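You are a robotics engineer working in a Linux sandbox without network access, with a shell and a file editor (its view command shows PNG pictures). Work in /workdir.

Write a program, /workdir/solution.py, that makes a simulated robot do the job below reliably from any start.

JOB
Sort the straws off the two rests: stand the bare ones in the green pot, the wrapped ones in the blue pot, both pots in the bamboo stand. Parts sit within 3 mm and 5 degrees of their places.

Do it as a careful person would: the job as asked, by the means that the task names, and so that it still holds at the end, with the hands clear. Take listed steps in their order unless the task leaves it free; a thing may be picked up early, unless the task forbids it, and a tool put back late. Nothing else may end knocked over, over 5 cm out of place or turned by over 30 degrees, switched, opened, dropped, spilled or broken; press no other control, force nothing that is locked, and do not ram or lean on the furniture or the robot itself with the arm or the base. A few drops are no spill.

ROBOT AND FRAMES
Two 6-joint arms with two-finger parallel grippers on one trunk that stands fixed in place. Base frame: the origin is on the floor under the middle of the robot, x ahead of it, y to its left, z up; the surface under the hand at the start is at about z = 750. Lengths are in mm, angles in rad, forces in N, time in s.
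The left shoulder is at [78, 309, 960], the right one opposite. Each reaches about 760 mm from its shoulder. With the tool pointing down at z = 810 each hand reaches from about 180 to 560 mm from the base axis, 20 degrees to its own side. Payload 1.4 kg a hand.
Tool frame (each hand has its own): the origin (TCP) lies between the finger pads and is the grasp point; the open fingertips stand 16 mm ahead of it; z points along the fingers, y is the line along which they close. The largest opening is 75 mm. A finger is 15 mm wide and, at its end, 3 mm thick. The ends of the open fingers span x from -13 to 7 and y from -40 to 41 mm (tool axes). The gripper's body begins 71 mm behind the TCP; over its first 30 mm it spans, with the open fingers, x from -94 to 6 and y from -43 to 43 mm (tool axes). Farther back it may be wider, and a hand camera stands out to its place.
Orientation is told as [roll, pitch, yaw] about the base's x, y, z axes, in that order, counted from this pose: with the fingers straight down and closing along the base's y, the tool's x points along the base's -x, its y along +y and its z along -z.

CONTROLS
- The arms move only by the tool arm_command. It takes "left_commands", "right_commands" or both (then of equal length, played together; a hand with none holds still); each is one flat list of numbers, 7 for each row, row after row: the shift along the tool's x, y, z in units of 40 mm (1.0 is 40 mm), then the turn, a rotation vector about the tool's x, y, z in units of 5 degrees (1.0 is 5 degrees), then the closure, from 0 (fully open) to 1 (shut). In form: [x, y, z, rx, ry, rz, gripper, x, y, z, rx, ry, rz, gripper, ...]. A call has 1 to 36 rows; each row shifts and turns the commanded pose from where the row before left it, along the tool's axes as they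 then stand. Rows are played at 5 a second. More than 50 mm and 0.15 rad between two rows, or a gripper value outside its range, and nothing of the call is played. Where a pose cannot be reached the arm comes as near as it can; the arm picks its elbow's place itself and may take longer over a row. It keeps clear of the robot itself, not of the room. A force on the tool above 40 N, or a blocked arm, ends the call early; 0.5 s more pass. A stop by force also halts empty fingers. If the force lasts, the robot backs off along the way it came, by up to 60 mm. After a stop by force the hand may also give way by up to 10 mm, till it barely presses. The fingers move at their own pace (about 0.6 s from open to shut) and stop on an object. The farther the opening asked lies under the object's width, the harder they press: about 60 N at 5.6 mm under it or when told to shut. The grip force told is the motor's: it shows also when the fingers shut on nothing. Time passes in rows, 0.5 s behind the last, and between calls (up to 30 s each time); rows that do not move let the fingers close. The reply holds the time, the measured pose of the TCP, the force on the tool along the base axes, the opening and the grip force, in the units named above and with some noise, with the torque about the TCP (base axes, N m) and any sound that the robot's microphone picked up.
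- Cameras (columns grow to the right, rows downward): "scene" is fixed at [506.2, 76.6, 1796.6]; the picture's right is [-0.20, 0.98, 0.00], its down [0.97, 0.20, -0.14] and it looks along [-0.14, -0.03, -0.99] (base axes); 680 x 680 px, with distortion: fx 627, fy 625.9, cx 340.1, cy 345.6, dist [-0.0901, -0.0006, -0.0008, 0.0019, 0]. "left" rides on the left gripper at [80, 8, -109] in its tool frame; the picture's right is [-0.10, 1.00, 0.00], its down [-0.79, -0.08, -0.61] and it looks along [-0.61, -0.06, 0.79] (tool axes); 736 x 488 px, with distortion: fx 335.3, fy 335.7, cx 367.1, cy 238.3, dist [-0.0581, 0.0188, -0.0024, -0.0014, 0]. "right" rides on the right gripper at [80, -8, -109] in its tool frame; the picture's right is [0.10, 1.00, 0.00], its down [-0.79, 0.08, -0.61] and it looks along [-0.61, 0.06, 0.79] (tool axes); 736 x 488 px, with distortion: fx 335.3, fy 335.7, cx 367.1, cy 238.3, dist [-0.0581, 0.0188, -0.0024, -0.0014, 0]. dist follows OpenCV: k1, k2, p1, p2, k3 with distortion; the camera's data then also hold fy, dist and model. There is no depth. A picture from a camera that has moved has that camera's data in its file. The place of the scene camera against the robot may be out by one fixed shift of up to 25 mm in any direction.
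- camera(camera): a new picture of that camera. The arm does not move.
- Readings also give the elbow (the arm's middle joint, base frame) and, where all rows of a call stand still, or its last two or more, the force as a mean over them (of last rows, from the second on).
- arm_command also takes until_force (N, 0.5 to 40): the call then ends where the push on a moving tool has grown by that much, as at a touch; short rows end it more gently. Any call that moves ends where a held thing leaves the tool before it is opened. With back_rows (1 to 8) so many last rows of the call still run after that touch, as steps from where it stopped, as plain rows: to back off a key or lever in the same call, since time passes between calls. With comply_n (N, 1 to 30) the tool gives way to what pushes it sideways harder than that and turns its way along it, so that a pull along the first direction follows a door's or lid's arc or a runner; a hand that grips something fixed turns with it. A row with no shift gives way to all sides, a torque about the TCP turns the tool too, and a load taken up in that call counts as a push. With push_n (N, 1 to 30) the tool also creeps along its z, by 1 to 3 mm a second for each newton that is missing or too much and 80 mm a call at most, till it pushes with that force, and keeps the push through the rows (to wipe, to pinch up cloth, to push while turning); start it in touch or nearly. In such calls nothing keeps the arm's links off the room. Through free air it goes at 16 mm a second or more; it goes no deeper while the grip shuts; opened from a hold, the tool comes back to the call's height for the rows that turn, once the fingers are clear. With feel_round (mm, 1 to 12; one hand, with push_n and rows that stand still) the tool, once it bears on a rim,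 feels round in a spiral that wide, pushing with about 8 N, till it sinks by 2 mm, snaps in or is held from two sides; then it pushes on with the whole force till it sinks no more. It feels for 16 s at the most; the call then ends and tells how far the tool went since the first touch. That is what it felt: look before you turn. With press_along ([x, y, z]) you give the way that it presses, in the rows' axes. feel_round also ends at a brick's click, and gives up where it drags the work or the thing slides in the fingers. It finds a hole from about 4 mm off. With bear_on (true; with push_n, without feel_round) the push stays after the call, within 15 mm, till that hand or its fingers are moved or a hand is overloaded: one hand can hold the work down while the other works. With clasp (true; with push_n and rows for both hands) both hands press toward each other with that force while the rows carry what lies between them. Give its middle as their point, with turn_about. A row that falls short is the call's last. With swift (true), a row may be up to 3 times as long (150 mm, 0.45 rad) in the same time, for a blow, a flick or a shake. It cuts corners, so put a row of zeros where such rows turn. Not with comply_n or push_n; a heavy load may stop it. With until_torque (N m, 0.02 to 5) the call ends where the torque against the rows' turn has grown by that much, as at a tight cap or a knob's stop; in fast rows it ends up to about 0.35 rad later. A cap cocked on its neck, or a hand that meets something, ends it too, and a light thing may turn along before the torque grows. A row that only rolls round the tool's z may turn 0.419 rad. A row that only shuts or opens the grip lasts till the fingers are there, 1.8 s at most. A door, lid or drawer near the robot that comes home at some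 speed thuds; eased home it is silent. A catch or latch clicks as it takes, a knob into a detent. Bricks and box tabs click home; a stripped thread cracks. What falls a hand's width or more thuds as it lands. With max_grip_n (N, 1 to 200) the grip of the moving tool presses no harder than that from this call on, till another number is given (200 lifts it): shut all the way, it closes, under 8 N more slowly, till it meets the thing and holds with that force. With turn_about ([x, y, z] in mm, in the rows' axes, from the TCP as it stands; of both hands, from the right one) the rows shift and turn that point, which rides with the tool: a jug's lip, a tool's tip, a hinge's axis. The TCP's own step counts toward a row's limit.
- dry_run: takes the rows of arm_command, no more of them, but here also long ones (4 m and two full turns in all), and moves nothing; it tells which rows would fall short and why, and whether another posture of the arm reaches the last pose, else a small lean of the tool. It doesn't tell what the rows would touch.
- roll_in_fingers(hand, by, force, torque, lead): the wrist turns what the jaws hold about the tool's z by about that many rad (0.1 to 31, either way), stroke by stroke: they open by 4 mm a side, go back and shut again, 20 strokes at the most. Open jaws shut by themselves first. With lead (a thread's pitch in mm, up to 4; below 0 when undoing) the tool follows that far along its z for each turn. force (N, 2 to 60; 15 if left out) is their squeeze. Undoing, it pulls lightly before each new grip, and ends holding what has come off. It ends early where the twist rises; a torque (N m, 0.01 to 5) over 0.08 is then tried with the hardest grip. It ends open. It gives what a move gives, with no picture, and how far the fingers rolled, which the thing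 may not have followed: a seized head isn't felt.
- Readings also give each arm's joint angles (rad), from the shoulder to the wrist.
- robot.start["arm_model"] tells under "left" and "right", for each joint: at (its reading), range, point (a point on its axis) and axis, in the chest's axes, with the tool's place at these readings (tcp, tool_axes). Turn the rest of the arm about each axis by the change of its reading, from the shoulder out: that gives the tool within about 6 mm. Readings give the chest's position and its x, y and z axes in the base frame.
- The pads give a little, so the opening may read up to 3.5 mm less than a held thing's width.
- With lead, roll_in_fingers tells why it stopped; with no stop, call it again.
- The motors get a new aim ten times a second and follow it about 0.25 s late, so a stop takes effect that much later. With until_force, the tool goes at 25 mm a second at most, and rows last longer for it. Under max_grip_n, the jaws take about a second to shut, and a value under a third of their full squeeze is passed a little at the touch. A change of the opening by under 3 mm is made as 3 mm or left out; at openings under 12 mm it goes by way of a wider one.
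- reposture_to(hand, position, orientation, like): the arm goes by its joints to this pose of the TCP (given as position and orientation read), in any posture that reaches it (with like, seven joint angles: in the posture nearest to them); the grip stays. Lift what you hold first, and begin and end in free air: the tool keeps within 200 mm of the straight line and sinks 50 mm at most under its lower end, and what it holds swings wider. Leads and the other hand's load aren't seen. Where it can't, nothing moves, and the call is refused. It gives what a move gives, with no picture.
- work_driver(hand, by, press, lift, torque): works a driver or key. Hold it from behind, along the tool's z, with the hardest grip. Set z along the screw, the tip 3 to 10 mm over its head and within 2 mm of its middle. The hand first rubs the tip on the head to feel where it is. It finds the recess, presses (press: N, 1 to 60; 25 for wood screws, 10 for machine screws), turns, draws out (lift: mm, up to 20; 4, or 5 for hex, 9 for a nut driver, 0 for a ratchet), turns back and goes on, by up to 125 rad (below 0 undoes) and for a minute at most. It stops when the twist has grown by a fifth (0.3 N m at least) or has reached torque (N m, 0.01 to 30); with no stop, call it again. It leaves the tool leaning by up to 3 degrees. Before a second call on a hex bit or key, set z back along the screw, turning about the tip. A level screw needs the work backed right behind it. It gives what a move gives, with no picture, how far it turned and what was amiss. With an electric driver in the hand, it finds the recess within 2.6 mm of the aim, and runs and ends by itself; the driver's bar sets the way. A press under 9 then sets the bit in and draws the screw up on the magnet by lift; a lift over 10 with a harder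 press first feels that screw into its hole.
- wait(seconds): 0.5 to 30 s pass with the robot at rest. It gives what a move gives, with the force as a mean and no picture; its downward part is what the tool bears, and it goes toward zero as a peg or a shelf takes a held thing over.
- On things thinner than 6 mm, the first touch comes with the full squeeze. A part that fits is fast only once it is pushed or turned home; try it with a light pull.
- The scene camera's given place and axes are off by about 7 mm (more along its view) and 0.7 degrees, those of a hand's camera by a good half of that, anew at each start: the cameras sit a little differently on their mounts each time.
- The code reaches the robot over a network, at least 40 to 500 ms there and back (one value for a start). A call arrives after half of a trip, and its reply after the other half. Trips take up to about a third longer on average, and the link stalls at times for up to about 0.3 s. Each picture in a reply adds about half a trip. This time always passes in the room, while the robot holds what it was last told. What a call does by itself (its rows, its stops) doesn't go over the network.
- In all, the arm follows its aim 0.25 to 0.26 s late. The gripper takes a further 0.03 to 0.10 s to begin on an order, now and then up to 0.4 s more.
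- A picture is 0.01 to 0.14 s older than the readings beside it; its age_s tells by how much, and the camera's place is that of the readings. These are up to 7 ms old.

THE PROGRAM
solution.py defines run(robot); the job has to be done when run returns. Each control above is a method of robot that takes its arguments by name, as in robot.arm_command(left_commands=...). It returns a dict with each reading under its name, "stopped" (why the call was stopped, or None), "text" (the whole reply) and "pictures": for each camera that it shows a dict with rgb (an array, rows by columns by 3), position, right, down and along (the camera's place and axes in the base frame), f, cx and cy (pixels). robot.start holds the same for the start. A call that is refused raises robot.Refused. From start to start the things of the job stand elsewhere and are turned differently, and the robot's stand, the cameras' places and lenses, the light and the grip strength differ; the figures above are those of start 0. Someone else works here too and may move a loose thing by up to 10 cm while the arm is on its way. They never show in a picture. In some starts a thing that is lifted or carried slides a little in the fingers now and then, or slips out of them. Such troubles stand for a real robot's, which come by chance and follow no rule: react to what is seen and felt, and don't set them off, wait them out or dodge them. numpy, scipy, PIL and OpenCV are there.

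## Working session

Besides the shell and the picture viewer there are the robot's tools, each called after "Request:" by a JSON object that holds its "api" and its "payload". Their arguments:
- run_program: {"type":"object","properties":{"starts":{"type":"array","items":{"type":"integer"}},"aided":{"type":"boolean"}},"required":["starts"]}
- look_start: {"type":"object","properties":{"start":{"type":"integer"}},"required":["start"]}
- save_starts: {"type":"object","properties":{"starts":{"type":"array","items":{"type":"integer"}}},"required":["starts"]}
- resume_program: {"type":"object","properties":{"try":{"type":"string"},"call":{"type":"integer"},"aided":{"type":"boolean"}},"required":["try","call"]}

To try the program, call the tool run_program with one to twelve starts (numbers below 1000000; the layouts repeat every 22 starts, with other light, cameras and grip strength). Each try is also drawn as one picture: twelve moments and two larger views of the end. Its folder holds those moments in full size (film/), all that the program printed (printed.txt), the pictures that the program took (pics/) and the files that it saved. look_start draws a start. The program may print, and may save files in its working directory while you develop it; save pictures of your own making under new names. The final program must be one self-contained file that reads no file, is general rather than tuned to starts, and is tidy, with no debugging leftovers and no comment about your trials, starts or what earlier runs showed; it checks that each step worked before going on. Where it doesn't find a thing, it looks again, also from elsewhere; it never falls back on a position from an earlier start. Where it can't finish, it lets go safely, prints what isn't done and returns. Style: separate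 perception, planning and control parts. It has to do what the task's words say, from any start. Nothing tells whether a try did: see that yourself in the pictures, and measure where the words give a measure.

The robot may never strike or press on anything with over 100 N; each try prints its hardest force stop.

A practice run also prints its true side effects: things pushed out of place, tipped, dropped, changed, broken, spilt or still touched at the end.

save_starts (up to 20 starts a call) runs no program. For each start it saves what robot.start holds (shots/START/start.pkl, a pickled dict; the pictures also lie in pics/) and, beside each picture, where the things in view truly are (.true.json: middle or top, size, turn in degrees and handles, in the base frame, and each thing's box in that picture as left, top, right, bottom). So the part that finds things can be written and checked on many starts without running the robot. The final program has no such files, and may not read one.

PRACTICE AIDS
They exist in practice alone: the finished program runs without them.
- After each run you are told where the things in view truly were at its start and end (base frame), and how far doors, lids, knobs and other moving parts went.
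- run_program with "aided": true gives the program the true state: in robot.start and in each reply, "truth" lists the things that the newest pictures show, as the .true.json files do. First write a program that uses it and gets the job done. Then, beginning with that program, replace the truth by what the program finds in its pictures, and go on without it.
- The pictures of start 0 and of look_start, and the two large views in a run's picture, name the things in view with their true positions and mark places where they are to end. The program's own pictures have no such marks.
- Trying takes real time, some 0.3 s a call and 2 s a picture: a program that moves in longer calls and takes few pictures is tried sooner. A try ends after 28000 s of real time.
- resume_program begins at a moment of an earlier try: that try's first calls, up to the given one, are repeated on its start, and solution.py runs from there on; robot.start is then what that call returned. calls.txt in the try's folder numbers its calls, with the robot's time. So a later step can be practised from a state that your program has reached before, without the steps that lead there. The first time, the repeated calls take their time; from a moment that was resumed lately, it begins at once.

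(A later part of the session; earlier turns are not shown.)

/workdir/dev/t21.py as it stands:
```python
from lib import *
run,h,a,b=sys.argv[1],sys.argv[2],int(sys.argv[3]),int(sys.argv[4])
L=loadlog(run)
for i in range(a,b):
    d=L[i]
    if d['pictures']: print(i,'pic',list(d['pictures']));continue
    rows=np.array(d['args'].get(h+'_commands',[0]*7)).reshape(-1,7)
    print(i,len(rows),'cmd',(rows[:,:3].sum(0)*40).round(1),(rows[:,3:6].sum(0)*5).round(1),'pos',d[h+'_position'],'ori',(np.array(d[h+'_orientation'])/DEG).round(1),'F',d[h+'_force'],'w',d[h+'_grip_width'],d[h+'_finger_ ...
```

```bash
cd /workdir/dev; cat src/5_control.py; python t21.py 012_start93 left 95 104
```

```text
# ============================================================================
# Control: moving the arms and working the grippers
# ============================================================================


class Trouble(Exception):
    """A step did not work out."""


class Arm:
    """Turns true poses into rows of arm_command, and closes the loop on the readings."""

    def __init__(self, robot, world, name):
        self.robot, self.world, self.name = robot, world, name
        self.hand, self.camera = world.hands[name], world.cameras[name]
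        self.command = read_pose(robot.start, name)
        self.opening = FULL_OPENING  # as commanded

    def play(self, poses, **options):
        """Send commanded poses, one to a row; raise Trouble if the robot stops early."""
        for first in range(0, len(poses), 36):
            rows = []
            for pose in poses[first:first + 36]:
                twist = to_twist(inverse(self.command) @ pose)
                rows += [*(twist[3:] / 40), *(twist[:3] / (5 * DEG)), 1 - self.opening / FULL_OPENING]
                self.command = pose
            try:
                reply = self.robot.arm_command(**{self.name + "_commands": [float(x) for x in rows]}, **options)
                fault = reply["stopped"] or "leant on" in reply["text"] and "it touched something"
            except self.robot.Refused as refusal:
                reply, fault = self.robot.wait(seconds=0.5), refusal
            self.world.note(reply)
            measured = read_pose(reply, self.name)
            lag = to_twist(inverse(measured) @ self.command)
            if fault or np.linalg.norm(lag[3:]) > 10 or np.linalg.norm(lag[:3]) > 3 * DEG:
                self.command = measured
            if fault:
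                raise Trouble(f"the {self.name} arm stopped: {fault}")

    def _commanded(self, joints):
        return arm_frames(self.hand.side, joints)[3]

    @staticmethod
    def _shares(first, second, pace):
        """Shares of a stretch, easing in and out, with about the pace in mm to a row."""
        twist = to_twist(inverse(first) @ second)
        count = int(np.ceil(max(np.linalg.norm(twist[3:]), 330 * np.linalg.norm(twist[:3])) / pace)) + 1
        even = np.arange(1, count + 1) / count
        return (even + even * even * (3 - 2 * even)) / 2

    def travel(self, postures, pace=28.0):
        """Go through the postures, straight in joint space."""
        poses, start = [], ideal_joints(self.hand.side, self.command)
        start = self.hand.joints if start is None else start
        for goal in postures:
            shares = self._shares(self._commanded(start), self._commanded(goal), pace)
            while True:
                stretch = [self._commanded(start + share * (goal - start)) for share in shares]
                steps = np.array([to_twist(inverse(a) @ b) for a, b in zip([self._commanded(start)] + stretch, stretch)])
                if np.linalg.norm(steps[:, 3:], axis=1).max() < 44 and np.linalg.norm(steps[:, :3], axis=1).max() < 0.135:
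                    break
                shares = np.interp(np.linspace(0, len(shares), len(shares) + 4)[1:], np.arange(len(shares) + 1), np.r_[0, shares])
            poses += stretch + stretch[-1:]
            start = goal
        self.play(poses)

    def glide(self, *goals, pace=16.0, **options):
        """Move the tool in straight lines through true poses, keeping the present lead of the command."""
        lead = inverse(self._commanded(self.hand.joints)) @ self.command
        poses, start = [], self.command
        for goal in goals:
            joints = solve_joints(self.hand.side, goal, self.hand.state, margin=0.0)
            if joints is None:
                raise Trouble(f"the {self.name} arm cannot reach its goal")
            end = self._commanded(joints) @ lead
            poses += [between(start, end, share) for share in self._shares(start, end, pace)] + [end]
            start = end
        self.play(poses, **options)

    def miss(self, goal):
        """How far the tool truly is from a pose: shift along the tool's axes and turn."""
        twist = to_twist(inverse(self.hand.pose) @ goal)
        return twist[3:], np.linalg.norm(twist[:3])

    def settle(self, goal, tolerance):
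        """Correct the tool's pose until it is within the tolerance; never push on against something."""
        for attempt in range(4):
            offset, angle = self.miss(goal)
            if (abs(offset) < tolerance).all() and angle < 1.5 * DEG:
                break
            if attempt > 1 and np.linalg.norm(offset) > 8:
                raise Trouble(f"the {self.name} arm is held back")
            self.glide(goal)

    def open(self, opening):
        self.opening = opening
        self.play([self.command] * 3)

    def shut(self, opening, force):
        self.opening = opening
        self.play([self.command] * 5, max_grip_n=force)

    def holds(self, thing):
        """Whether the fingers press on something of that thing's width."""
        low, high = (4.5, 10.0) if isinstance(thing, Straw) else (50.0, 73.0)
        return self.hand.grip > 1 and self.opening < self.hand.opening and low < self.hand.opening < high


95 pic ['right']
96 14 cmd [144.9   1.2 -59.3] [ 0.3 -0.4  0.2] pos [635.0, -77.0, 1006.3] ori [-175.8  -67.2  143.9] F [-0.8, -0.8, 1.2] w 6.7 8.7 
97 pic ['left']
98 pic ['right']
99 3 cmd [0. 0. 0.] [0. 0. 0.] pos [635.2, -76.8, 1006.1] ori [-175.8  -67.2  143.8] F [-1.3, 1.2, 1.9] w 26.6 0.1 
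100 6 cmd [-47.7  -0.3 -30.2] [ 0.1  0.3 -0. ] pos [596.8, -52.9, 1032.0] ori [-175.7  -67.7  143.7] F [2.9, -2.5, -2.2] w 26.6 0.1 
101 32 cmd [177.6 267.4  -3.6] [-27.5  89.1  -9.6] pos [587.2, 225.8, 835.2] ori [  0.4 -23.   -2.5] F [-5.4, 1.3, 0.2] w 26.6 0.0 
102 pic ['left']
103 pic ['scene']
```

```bash
cd /workdir/dev; cat src/6_task.py
```

```text
# ============================================================================
# Looking about: both arms and the cameras at work together
# ============================================================================


class Crew:
    """Both arms and the cameras: pictures, moves through free air, and taking stock of the things."""

    def __init__(self, robot):
        self.robot, self.world = robot, World(robot.start)
        self.arms = {hand: Arm(robot, self.world, name) for name, hand in self.world.hands.items()}
        self.start_view = View(robot.start["pictures"]["scene"], self.world.cameras["scene"])
        self.start_cover = cover(self.world, self.start_view)
        self.baseline = None
        self.lost = {False: 0, True: 0}  # bare and wrapped straws whose place is not known

    def view(self, name):
        return View(self.robot.camera(camera=name)["pictures"][name], self.world.cameras[name])

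    def look(self, name, *needed):
        """Fit the estimate to a new picture, and check that all things are in their places."""
        view = self.view(name)
        self.verify(self.world.observe(view), needed)
        return view

    def verify(self, shares, needed):
        """Seek the things that a view missed with the scene camera. Raise Trouble if one has gone from its place."""
        doubtful = [thing for thing, share in shares.items() if share < FOUND and not isinstance(thing.parent, Hand)
                    and (thing in needed or not isinstance(thing, Straw))]
        second = self.world.observe(self.view("scene")) if doubtful else {}
        for thing in doubtful:
            if second.get(thing, thing not in needed) < FOUND:
                raise Trouble(f"the {thing.name} is not where it was")

    def regard(self, arm, observer, thing, slip, target):
        """Measure with both hands' cameras how a thing lies in the fingers, and where its target is."""
        self.check_grip(arm, thing)
        shares = fit_held(self.world, self.view(arm.name), self.view(observer.name), thing, slip)
        self.verify(shares, [target])

    def check_grip(self, arm, thing):
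        if not arm.holds(thing):
            raise Trouble(f"the {thing.name} slipped out of the {arm.name} hand")

    def room(self, arm, *later):
        """The room of an arm as it is now, and with the other arm in some later poses."""
        other, thing = self.world.other(arm.hand), self.world.held(arm.hand)
        postures = [other.joints] + [solve_joints(other.side, pose, other.state, margin=0.0) for pose in later]
        return Room(self.world, arm.hand, max(arm.hand.opening, arm.opening),
                    NO_LOAD if thing is None else load_cloud(thing, thing.state),
                    other_postures=[joints for joints in postures if joints is not None])

    def move(self, arm, pose):
        self.assume(arm, solve_joints(arm.hand.side, pose, arm.hand.state, margin=0.0))

    def assume(self, arm, posture):
        route = None if posture is None else self.room(arm).route(posture)
        if route is None:
            raise Trouble(f"the {arm.name} arm has no free way")
        arm.travel(route)

    def park(self, arm):
        if abs(parking(arm.hand) - arm.hand.joints).max() > 0.1:
            self.assume(arm, parking(arm.hand))

    def park_both(self):
        """An arm whose way is barred goes second."""
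        for arm in sorted(self.arms.values(), key=lambda arm: self.room(arm).route(parking(arm.hand)) is None):
            self.park(arm)

    def watch(self, worker, target, *poses):
        """Set the other arm where it sees the target and is out of the way of the worker's poses."""
        arm = self.arms[self.world.other(worker.hand)]
        arm.opening = FULL_OPENING
        posture = next(viewpoints(self.room(arm, *poses), arm.camera, target, (45, 35, 55), (440, 500, 570),
                                  (25, 40, 10, 55)), None)
        if posture is None:
            self.park(arm)
        elif abs(posture - arm.hand.joints).max() > 0.1:
            self.assume(arm, posture)
        return arm

    def visit(self, arm, target, pitches, distances, swings=(0, 20, -20, 40, -40)):
        """A view of the target by the arm's camera, or None if there is no place for it."""
        posture = next(viewpoints(self.room(arm), arm.camera, target, pitches, distances, swings), None)
        if posture is None:
            return None
        self.assume(arm, posture)
        return self.view(arm.name)

    def tour(self):
        """Views of the table from both hands, each of which goes back to its parking place."""
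        for arm in self.arms.values():
            for x, y in ((450, 330), (450, 60), (650, 60), (650, 330)):
                view = self.visit(arm, np.array([x, arm.hand.side * y, TABLE]), (10, 25, 40), (360, 420))
                if view is not None:
                    yield view
            self.park(arm)

    def calibrate(self):
        """Measure each hand camera's mount by its fingers, which stay sharp in a mean of pictures from several poses."""
        for arm in self.arms.values():
            pictures, side = [self.view(arm.name).lens], arm.hand.side
            for y, z, heading, pitch in ((330, 1040, 0, 35), (480, 1060, 30, 60)):
                self.move(arm, tool_pose([380, side * y, z], side * heading * DEG, pitch * DEG))
                pictures.append(self.view(arm.name).lens)
            self.park(arm)
            pictures.append(self.view(arm.name).lens)
            mean = dict(pictures[0], rgb=np.mean([picture["rgb"] for picture in pictures], axis=0))
            fingers = self.world.add(Fingers("fingers", np.eye(4), arm.hand), np.zeros(6))
            self.world.observe(View(mean, arm.camera), [fingers])
            self.world.remove(fingers)

    def find(self, thing, scene):
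        """Seek a stand, a rest or a pot near its last place, on the whole table, and then with the hands' cameras."""
        areas = [WORK_AREA]
        if thing in self.world.bodies:
            areas.insert(0, [(value - 130, value + 130) for value in thing.place[:2]])
        if not (any(locate(self.world, scene, thing, area) for area in areas)
                or any(locate(self.world, view, thing) for view in self.tour())):
            raise Trouble(f"the {thing.name} cannot be found")

    def survey(self):
        """Find all things, tell the pots by their colour, and learn the errors of both arms on the way."""
        world, scene = self.world, self.view("scene")
        for kind, name, count in ((Stand, "stand", 1), (Rest, "rest", 2)):
            while len(world.all(kind)) < count:
                self.find(kind(name, None), scene)
        while sum(pot.colour is not None or not pot.tried for pot in world.all(Pot)) < 2:
            self.find(Pot("pot", None), scene)
        self.list_straws(scene)
        hidden = cover(world, scene, clutter(world))
        self.baseline = Baseline(scene, hidden)
        self.baseline.extend(self.start_view, hidden | self.start_cover)
        for arm in self.arms.values():
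            rest = min(world.all(Rest), key=lambda rest: stretch(arm.hand, rest.place))
            stand, pots = world.all(Stand)[0], np.mean([pot.place for pot in world.all(Pot)[-2:]], axis=0) + 60 * UP
            for target, pitches, distances in ((rest.place, (5, 15, 25), (330, 380)), (stand.place, (10, 20), (330, 380)),
                                               (pots, (40,), (400, 450)), (stand.place, (45,), (380, 420))):
                view = self.visit(arm, target, pitches, distances)
                if view is not None:
                    name_pots(world, view, world.observe(view))
            self.park(arm)
        for pot in world.all(Pot):
            pot.tried = True
        if not {GREEN, BLUE} <= {pot.colour for pot in world.all(Pot)}:
            raise Trouble("the green and the blue pot are not both in sight")

    def list_straws(self, scene):
        """Bring the known straws in line with what the scene camera shows, notch by notch."""
        world, new = self.world, []
        for rest in world.all(Rest):
            for notch, content in zip(rest.NOTCHES, notch_contents(world, scene, rest)):
                known = [straw for straw in world.all(Straw) if straw.parent is rest and abs(straw.state[0, 3] - notch) < 10]
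                if content is None or known and known[0].name.startswith(content):
                    continue
                for straw in known:
                    self.lose(straw)
                if content != "empty":
                    new.append(world.add(Straw(content == "wrapped", rest.notch_pose(notch), rest), IN_NOTCH))
                    fit_lengthwise(world, scene, new[-1], 45)
        shares = world.observe(scene)
        for straw in world.all(Straw):
            if isinstance(straw.parent, Hand) or shares.get(straw, 1) >= FOUND:
                continue
            if straw in new:
                new.remove(straw)
                world.remove(straw)
            else:
                self.lose(straw)
        for straw in new:
            self.enter(straw)

    def lose(self, straw):
        self.world.remove(straw)
        self.lost[straw.wrapped] += 1

    def enter(self, straw):
        self.lost[straw.wrapped] = max(self.lost[straw.wrapped] - 1, 0)

    def take_stock(self):
        """Park the arms, find whatever has moved, and seek the straws that are not in a notch or a pot."""
        world = self.world
        self.park_both()
        scene = self.view("scene")
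        standing = [thing for thing in world.all((Stand, Rest, Pot)) if not isinstance(thing.parent, Hand)]
        shares = world.observe(scene, standing)
        for thing in standing:
            if shares.get(thing, 0) < thing.SURE:
                place, covered = thing.place.copy(), cover(world, scene, [thing])
                self.find(thing, scene)
                if self.baseline and not isinstance(thing, Pot) and np.linalg.norm(thing.place - place) > 4:
                    self.baseline.follow(scene, covered, cover(world, scene, [thing]))
        self.list_straws(scene)
        if self.baseline:
            for wrapped in (True, False):  # in this order, as a wrapped straw's shadow is like a bare straw
                self.seek_strays(scene, wrapped)
            if not any(self.lost.values()):
                self.baseline.extend(scene, cover(world, scene, clutter(world)))

    def seek_strays(self, scene, wrapped):
        for score, straw in self.baseline.strays(self.world, scene, wrapped, 0.5 if self.lost[wrapped] else 0.0):
            if score < (STRAY_HINT if self.lost[wrapped] else STRAY_PLAIN):
                break
            bed(self.world, scene, straw)
            if self.confirm(straw):
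                self.enter(straw)
            else:
                self.world.remove(straw)

    def confirm(self, straw):
        """Look at a stray straw from two sides, to learn how it lies and whether it is one at all."""
        world, arm, shares = self.world, self.arms[nearest_first(self.arms, straw.place)[0]], []
        for way in (1, -1):
            view = self.visit(arm, straw.place, (10, 25, 40), (270, 330, 400), way * np.array([35, 20, 5]))
            if view is not None:
                world.observe(view)
                fit_lengthwise(world, view, straw, 45)
                bed(world, view, straw)
                shares.append(world.observe(view).get(straw, 0))
        self.park(arm)
        return bool(shares) and np.mean(shares) > FOUND and not runs_along(world, straw)


# ============================================================================
# The task
# ============================================================================

STRAW_WATCH = 125 * UP  # the other hand looks this far above a pot's foot, to see both the pot and the straw
SAME_TROUBLES, ALL_TROUBLES = 3, 25


class Job(Crew):
    """The steps of the job. Each checks its result, and can be begun anew after a trouble."""

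    def __init__(self, robot):
        super().__init__(robot)
        self.busy = None  # the hand that last handled a straw
        self.troubles = collections.Counter()
        self.shaken = False  # whether there was a trouble since stock was last taken

    def pot_for(self, wrapped):
        return next(pot for pot in self.world.all(Pot) if pot.colour == (BLUE if wrapped else GREEN))

    def fill(self, wrapped):
        """Stand all straws of one kind in their pot."""
        world, pot = self.world, self.pot_for(wrapped)
        for arm in self.arms.values():
            if isinstance(world.held(arm.hand), Straw):
                self.deliver(arm, world.held(arm.hand))
        self.arrange()
        for _ in range(40):
            straws = [straw for straw in world.all(Straw) if straw.wrapped == wrapped]
            if not straws:
                self.take_stock()
                if not any(straw.wrapped == wrapped for straw in world.all(Straw)):
                    return
                continue
            move = choose_straw(world, straws, pot, self.busy)
            if move is not None:
                self.sort(move, pot)
                continue
            move = plan_clearing(world, straws[0], pot)
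            if move is None:
                raise Trouble(f"a {straws[0].name} is out of reach")
            self.move_pot(move)

    def arrange(self):
        """Bring pots that have straws to take within easy reach of both arms."""
        world = self.world
        pots = sorted((self.pot_for(wrapped) for wrapped in (False, True)), key=lambda pot: -pot.place[0])
        for _ in range(3):
            far = [pot for pot in pots if max(stretch(hand, pot.place) for hand in self.arms) > EASY_STRETCH
                   and any(self.pot_for(straw.wrapped) is pot for straw in world.all(Straw))]
            move = far and (plan_staging(world, far) or plan_staging(world, [pot for pot in pots if pot not in far] + far))
            if not move:
                return
            self.move_pot(move)

    def sort(self, move, pot):
        world, straw, arm = self.world, move.straw, self.arms[move.hand]
        self.busy, arm.opening = arm.hand, STRAW_OPENING
        straw.tries += 1
        self.watch(arm, pot.place + STRAW_WATCH, straw_view(move.grasp), move.goal)
        self.move(arm, straw_view(move.grasp))
        view = self.look(arm.name) if straw.parent is None else self.look(arm.name, straw, straw.parent)
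        fit_lengthwise(world, view, straw, 20)
        move = plan_straw(world, straw, pot, [arm.hand], 5)
        if move is None:
            raise Trouble(f"a {straw.name} cannot be grasped")
        self.take_straw(arm, straw, move.grasp)
        if move.berth is None:
            self.deliver(arm, straw)
        else:
            self.lay(arm, straw, move.berth)

    def take_straw(self, arm, straw, grasp):
        self.move(arm, above(grasp, 30))
        arm.glide(above(grasp, 17), pace=10)
        arm.settle(above(grasp, 17), (3, 1, 3))
        arm.glide(grasp, pace=8)
        arm.settle(grasp, (2.5, 1.5, 1.5))
        arm.shut(5.0, 8)
        if not arm.holds(straw):
            raise Trouble(f"the grasp of a {straw.name} failed")
        self.world.put(straw, arm.hand.pose @ pinched(inverse(arm.hand.pose) @ straw.pose), IN_FINGERS, arm.hand)
        arm.glide(above(grasp, 12), above(grasp, 60), pace=14)
        self.check_grip(arm, straw)

    def deliver(self, arm, straw):
        """Stand a held straw in its pot; put it down again if that cannot be done."""
        world, pot = self.world, self.pot_for(straw.wrapped)
        for attempt in range(4):
            way = plan_insertion(world, arm.hand, straw, straw.state, pot, 0)
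            if way is None:
                self.lay(arm, straw)
                raise Trouble(f"the {pot.name} is out of reach")
            offset, angle = arm.miss(way.clear)
            if attempt and np.linalg.norm(offset) < 30 and angle < 10 * DEG:
                break
            observer = self.watch(arm, pot.place + STRAW_WATCH, way.clear, way.release)
            self.move(arm, way.clear)
            self.regard(arm, observer, straw, SLIP_OF_STRAW, pot)
        try:
            arm.glide(way.mouth, way.release, pace=18)
            if arm.holds(straw):
                self.regard(arm, observer, straw, SLIP_OF_STRAW / 2, pot)
                if not enters(straw, pot):
                    raise Trouble(f"a {straw.name} missed the {pot.name}")
        except Trouble:
            arm.glide(way.mouth, way.clear)
            raise
        slipped = not arm.holds(straw)
        arm.open(STRAW_OPENING)
        world.remove(straw)
        pot.straws.append(straw)
        world.loosen(pot, NUDGE)
        arm.glide(way.away)
        if slipped:
            raise Trouble(f"a {straw.name} slipped out over the {pot.name}")

    def lay(self, arm, straw, *berth):
        """Lay a held straw in the berth, or else in the first place that the arm can reach with it.

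        One that lies so badly in the fingers that there is no such place is left to swing level as it touches down.
        """
        for swing in (0, PLAIN_LEAN - footward(straw.state)[1]):
            straw.state = turn("y", swing) @ straw.state
            places = itertools.chain(berth, resting_places(self.world, arm.hand, straw))
            if any(self.lay_at(arm, straw, *place) for place in places):
                return
        raise Trouble(f"there is no place for the {straw.name}")

    def lay_at(self, arm, straw, rest, target):
        """Lay a held straw on a rest or, with none, on the table. Tell whether the arm could reach the target."""
        world, room = self.world, Room(self.world, arm.hand, STRAW_OPENING)
        pose, frame = laying(room, straw.state, target, 2), rest or world.all(Stand)[0]
        if pose is None:
            return False
        local = inverse(frame.pose) @ target
        self.move(arm, above(pose, 30))
        self.check_grip(arm, straw)
        world.loosen(straw, SLIP_OF_STRAW / 3)
        self.look(arm.name, rest)
        pose = laying(room, straw.state, frame.pose @ local, 1)
        if pose is None:
            return False
        arm.settle(above(pose, 12), (2, 1, 3))
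        arm.glide(pose, pace=8)
        self.check_grip(arm, straw)
        arm.open(STRAW_OPENING)
        world.put(straw, frame.pose @ local, IN_NOTCH, rest)
        arm.glide(above(pose, 12), above(pose, 45))
        if rest is None:
            self.lose(straw)
        return True

    def seats(self):
        return dict(zip((self.pot_for(False), self.pot_for(True)), self.world.all(Stand)[0].holes()))

    def seat(self):
        """Stand both pots in the holes; one that sits too near its hole's wall is set a second time."""
        self.unload()
        for _ in range(6):
            places = {pot: hole for pot, hole in self.seats().items() if not sits(pot, hole, 2.3 if pot.sets < 2 else 3)}
            if not places:
                return
            move = plan_seating(self.world, places)
            if move is None:
                raise Trouble("no hand can bring a pot to the stand")
            self.move_pot(move)
            move.pot.sets += 1

    def move_pot(self, move):
        arm, pot, origin = self.arms[move.hand], move.pot, move.pot.place.copy()
        arm.opening = FULL_OPENING
        observer = self.watch(arm, move.place + 50 * UP, move.hold, move.goal, *pot_approach(move.goal))
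        self.take_pot(arm, pot, move.hold)
        try:
            self.bring_pot(arm, observer, pot, move.place)
        except Trouble:
            if pot.parent is arm.hand and arm.holds(pot):
                self.bring_pot(arm, observer, pot, origin)
            raise

    def take_pot(self, arm, pot, hold):
        world, relative = self.world, shift(*-pot.place) @ hold
        self.move(arm, pot_approach(hold)[0])
        self.look(arm.name, pot)
        arm.glide(*pot_approach(shift(*pot.place) @ relative)[1:])
        self.look(arm.name, pot)
        hold = shift(*pot.place) @ relative
        arm.settle(backed_off(hold, POT_STANDOFF), (2, 0.8, 2))
        arm.glide(backed_off(hold, 28), pace=8)
        arm.settle(backed_off(hold, 28), (2, 0.8, 2))
        arm.glide(hold, pace=8)
        arm.settle(hold, (2.5, 1.5, 2.5))
        arm.shut(0.0, 4)
        if not arm.holds(pot):
            raise Trouble(f"the grasp of the {pot.name} failed")
        world.put(pot, arm.hand.pose @ pinched(inverse(arm.hand.pose) @ pot.pose), IN_FINGERS, arm.hand)
        pot.squeeze = arm.hand.opening / (2 * pot.radius(POT_GRIP_HEIGHT))

    def bring_pot(self, arm, observer, pot, place):
        """Carry a held pot low to the place, set it down and draw back."""
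        lifted = raised(arm.hand.pose, max(TABLE + POT_LIFT - pot.place[2], 0))
        arm.glide(lifted, pace=8)
        arm.settle(lifted, 3)
        self.check_grip(arm, pot)
        carry = plan_carry(self.world, arm.hand, pot, pot.state, lifted, place, 2)
        if carry is None:
            raise Trouble(f"there is no way for the {pot.name}")
        arm.glide(*carry[1], pace=12)
        self.lower_pot(arm, observer, pot, place, bearing(carry[2][:3, 2]))
        arm.open(FULL_OPENING)
        self.set_free(pot)
        way_out = pot_approach(arm.hand.pose)
        arm.glide(way_out[1], pace=8)
        self.look(arm.name, pot)
        self.look(observer.name, pot)
        self.move(arm, way_out[0])

    def lower_pot(self, arm, observer, pot, place, heading):
        """Lower a held pot in steps, centring it by sight before each, until it is seen to stand at the place."""
        stand, in_stand = self.world.all(Stand)[0], place[2] > TABLE + 4
        for _ in range(3):
            self.regard(arm, observer, pot, SLIP_OF_POT, stand)
            for height in (27, 9, -1) if in_stand else (9, -1):
                if in_stand:
                    place = min(stand.holes(), key=lambda hole: np.linalg.norm(hole - place))
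                hold = pot_setting(Room(self.world, arm.hand, FULL_OPENING), pot.state, place, heading)
                arm.settle(raised(hold, pot.place[2] - place[2]), (1.2, 0.7, 1.2))
                arm.glide(raised(hold, height), pace=6)
                self.regard(arm, observer, pot, SLIP_OF_POT / 3, stand)
                if in_stand and pot.place[2] > place[2] + height + 8:
                    break
            else:
                if np.linalg.norm(pot.place - place) < (8 if in_stand else 15):
                    return
            arm.glide(raised(arm.hand.pose, TABLE + POT_LIFT - pot.place[2]), pace=8)
        raise Trouble(f"the {pot.name} does not go down into its place")

    def set_free(self, pot):
        upright = shift(*pot.place[:2], ground_height(self.world, pot.place))
        self.world.put(pot, upright, SET_DOWN, source=self.world.all(Stand)[0])
        pot.squeeze = 1.0

    def unload(self):
        """Put down the straws that the hands still hold."""
        for hand, arm in self.arms.items():
            if isinstance(self.world.held(hand), Straw):
                self.lay(arm, self.world.held(hand))

    def free_hands(self):
        """Note what has left the hands, set a held pot down, and draw the hands out from among the things."""
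        world = self.world
        for hand, arm in self.arms.items():
            thing = world.held(hand)
            if isinstance(thing, Straw) and not arm.holds(thing):
                self.lose(thing)
            elif isinstance(thing, Pot):
                if arm.holds(thing):
                    with contextlib.suppress(Trouble):
                        arm.glide(raised(hand.pose, ground_height(world, thing.place) - thing.place[2]), pace=6)
                self.set_free(thing)
            if world.held(hand) is None and arm.opening < STRAW_OPENING:
                arm.open(FULL_OPENING if hand.opening > STRAW_OPENING or isinstance(thing, Pot) else STRAW_OPENING)
            if hand.place[2] < TABLE + 60:
                arm.glide(raised(hand.pose, 12), above(hand.pose, 50), pace=10)
            elif any(pot.distance(hand.place[None])[0] < 10 for pot in world.all(Pot)):
                arm.glide(pot_approach(hand.pose)[1], pace=8)

    def persist(self, step, *arguments):
        """Try a step until it works, or until a trouble keeps coming back with no headway. Tell whether it worked."""
        while True:
            try:
                if self.shaken:
                    self.free_hands()
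                    self.take_stock()
                    self.shaken = False
                step(*arguments)
                return True
            except Trouble as trouble:
                print("Trouble:", trouble)
                case = str(trouble), sum(len(pot.straws) for pot in self.world.all(Pot))
                self.troubles[case] += 1
                self.shaken = True
                if self.troubles[case] >= SAME_TROUBLES or sum(self.troubles.values()) >= ALL_TROUBLES:
                    return False

    def stand_down(self):
        """Leave nothing in the hands, and park them."""
        for step in [self.free_hands, self.unload] + [functools.partial(self.park, arm) for arm in self.arms.values()]:
            try:
                step()
            except Trouble as trouble:
                print("Trouble:", trouble)

    def faults(self):
        """What is not done, in words."""
        faults = [f"a {straw.name} is not in its pot" for straw in self.world.all(Straw)]
        faults += [f"{count} {Straw(wrapped, None).name}(s) not found" for wrapped, count in self.lost.items() if count]
        return faults + [f"the {pot.name} is not in the stand" for pot, hole in self.seats().items() if not sits(pot, hole, 3)]

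    def work(self):
        """Do the job, and once more whatever the last look shows to be undone. Tell what is still not done."""
        self.persist(self.calibrate)
        if not self.persist(self.survey):
            return ["the things of the job were not all found"]
        for _ in range(2):
            for wrapped in (False, True, False, True):  # a straw that was hemmed in may be free the second time
                left = any(straw.wrapped == wrapped for straw in self.world.all(Straw))
                if left and not self.persist(self.fill, wrapped):
                    self.stand_down()
            self.persist(self.seat)
            if not self.persist(self.take_stock):
                return self.faults() + ["the result could not be checked"]
            if not self.faults():
                break
        return self.faults()


def run(robot):
    job = Job(robot)
    faults = job.work()
    job.stand_down()
    print("Not done: " + "; ".join(faults) + "." if faults else "Done.")
```

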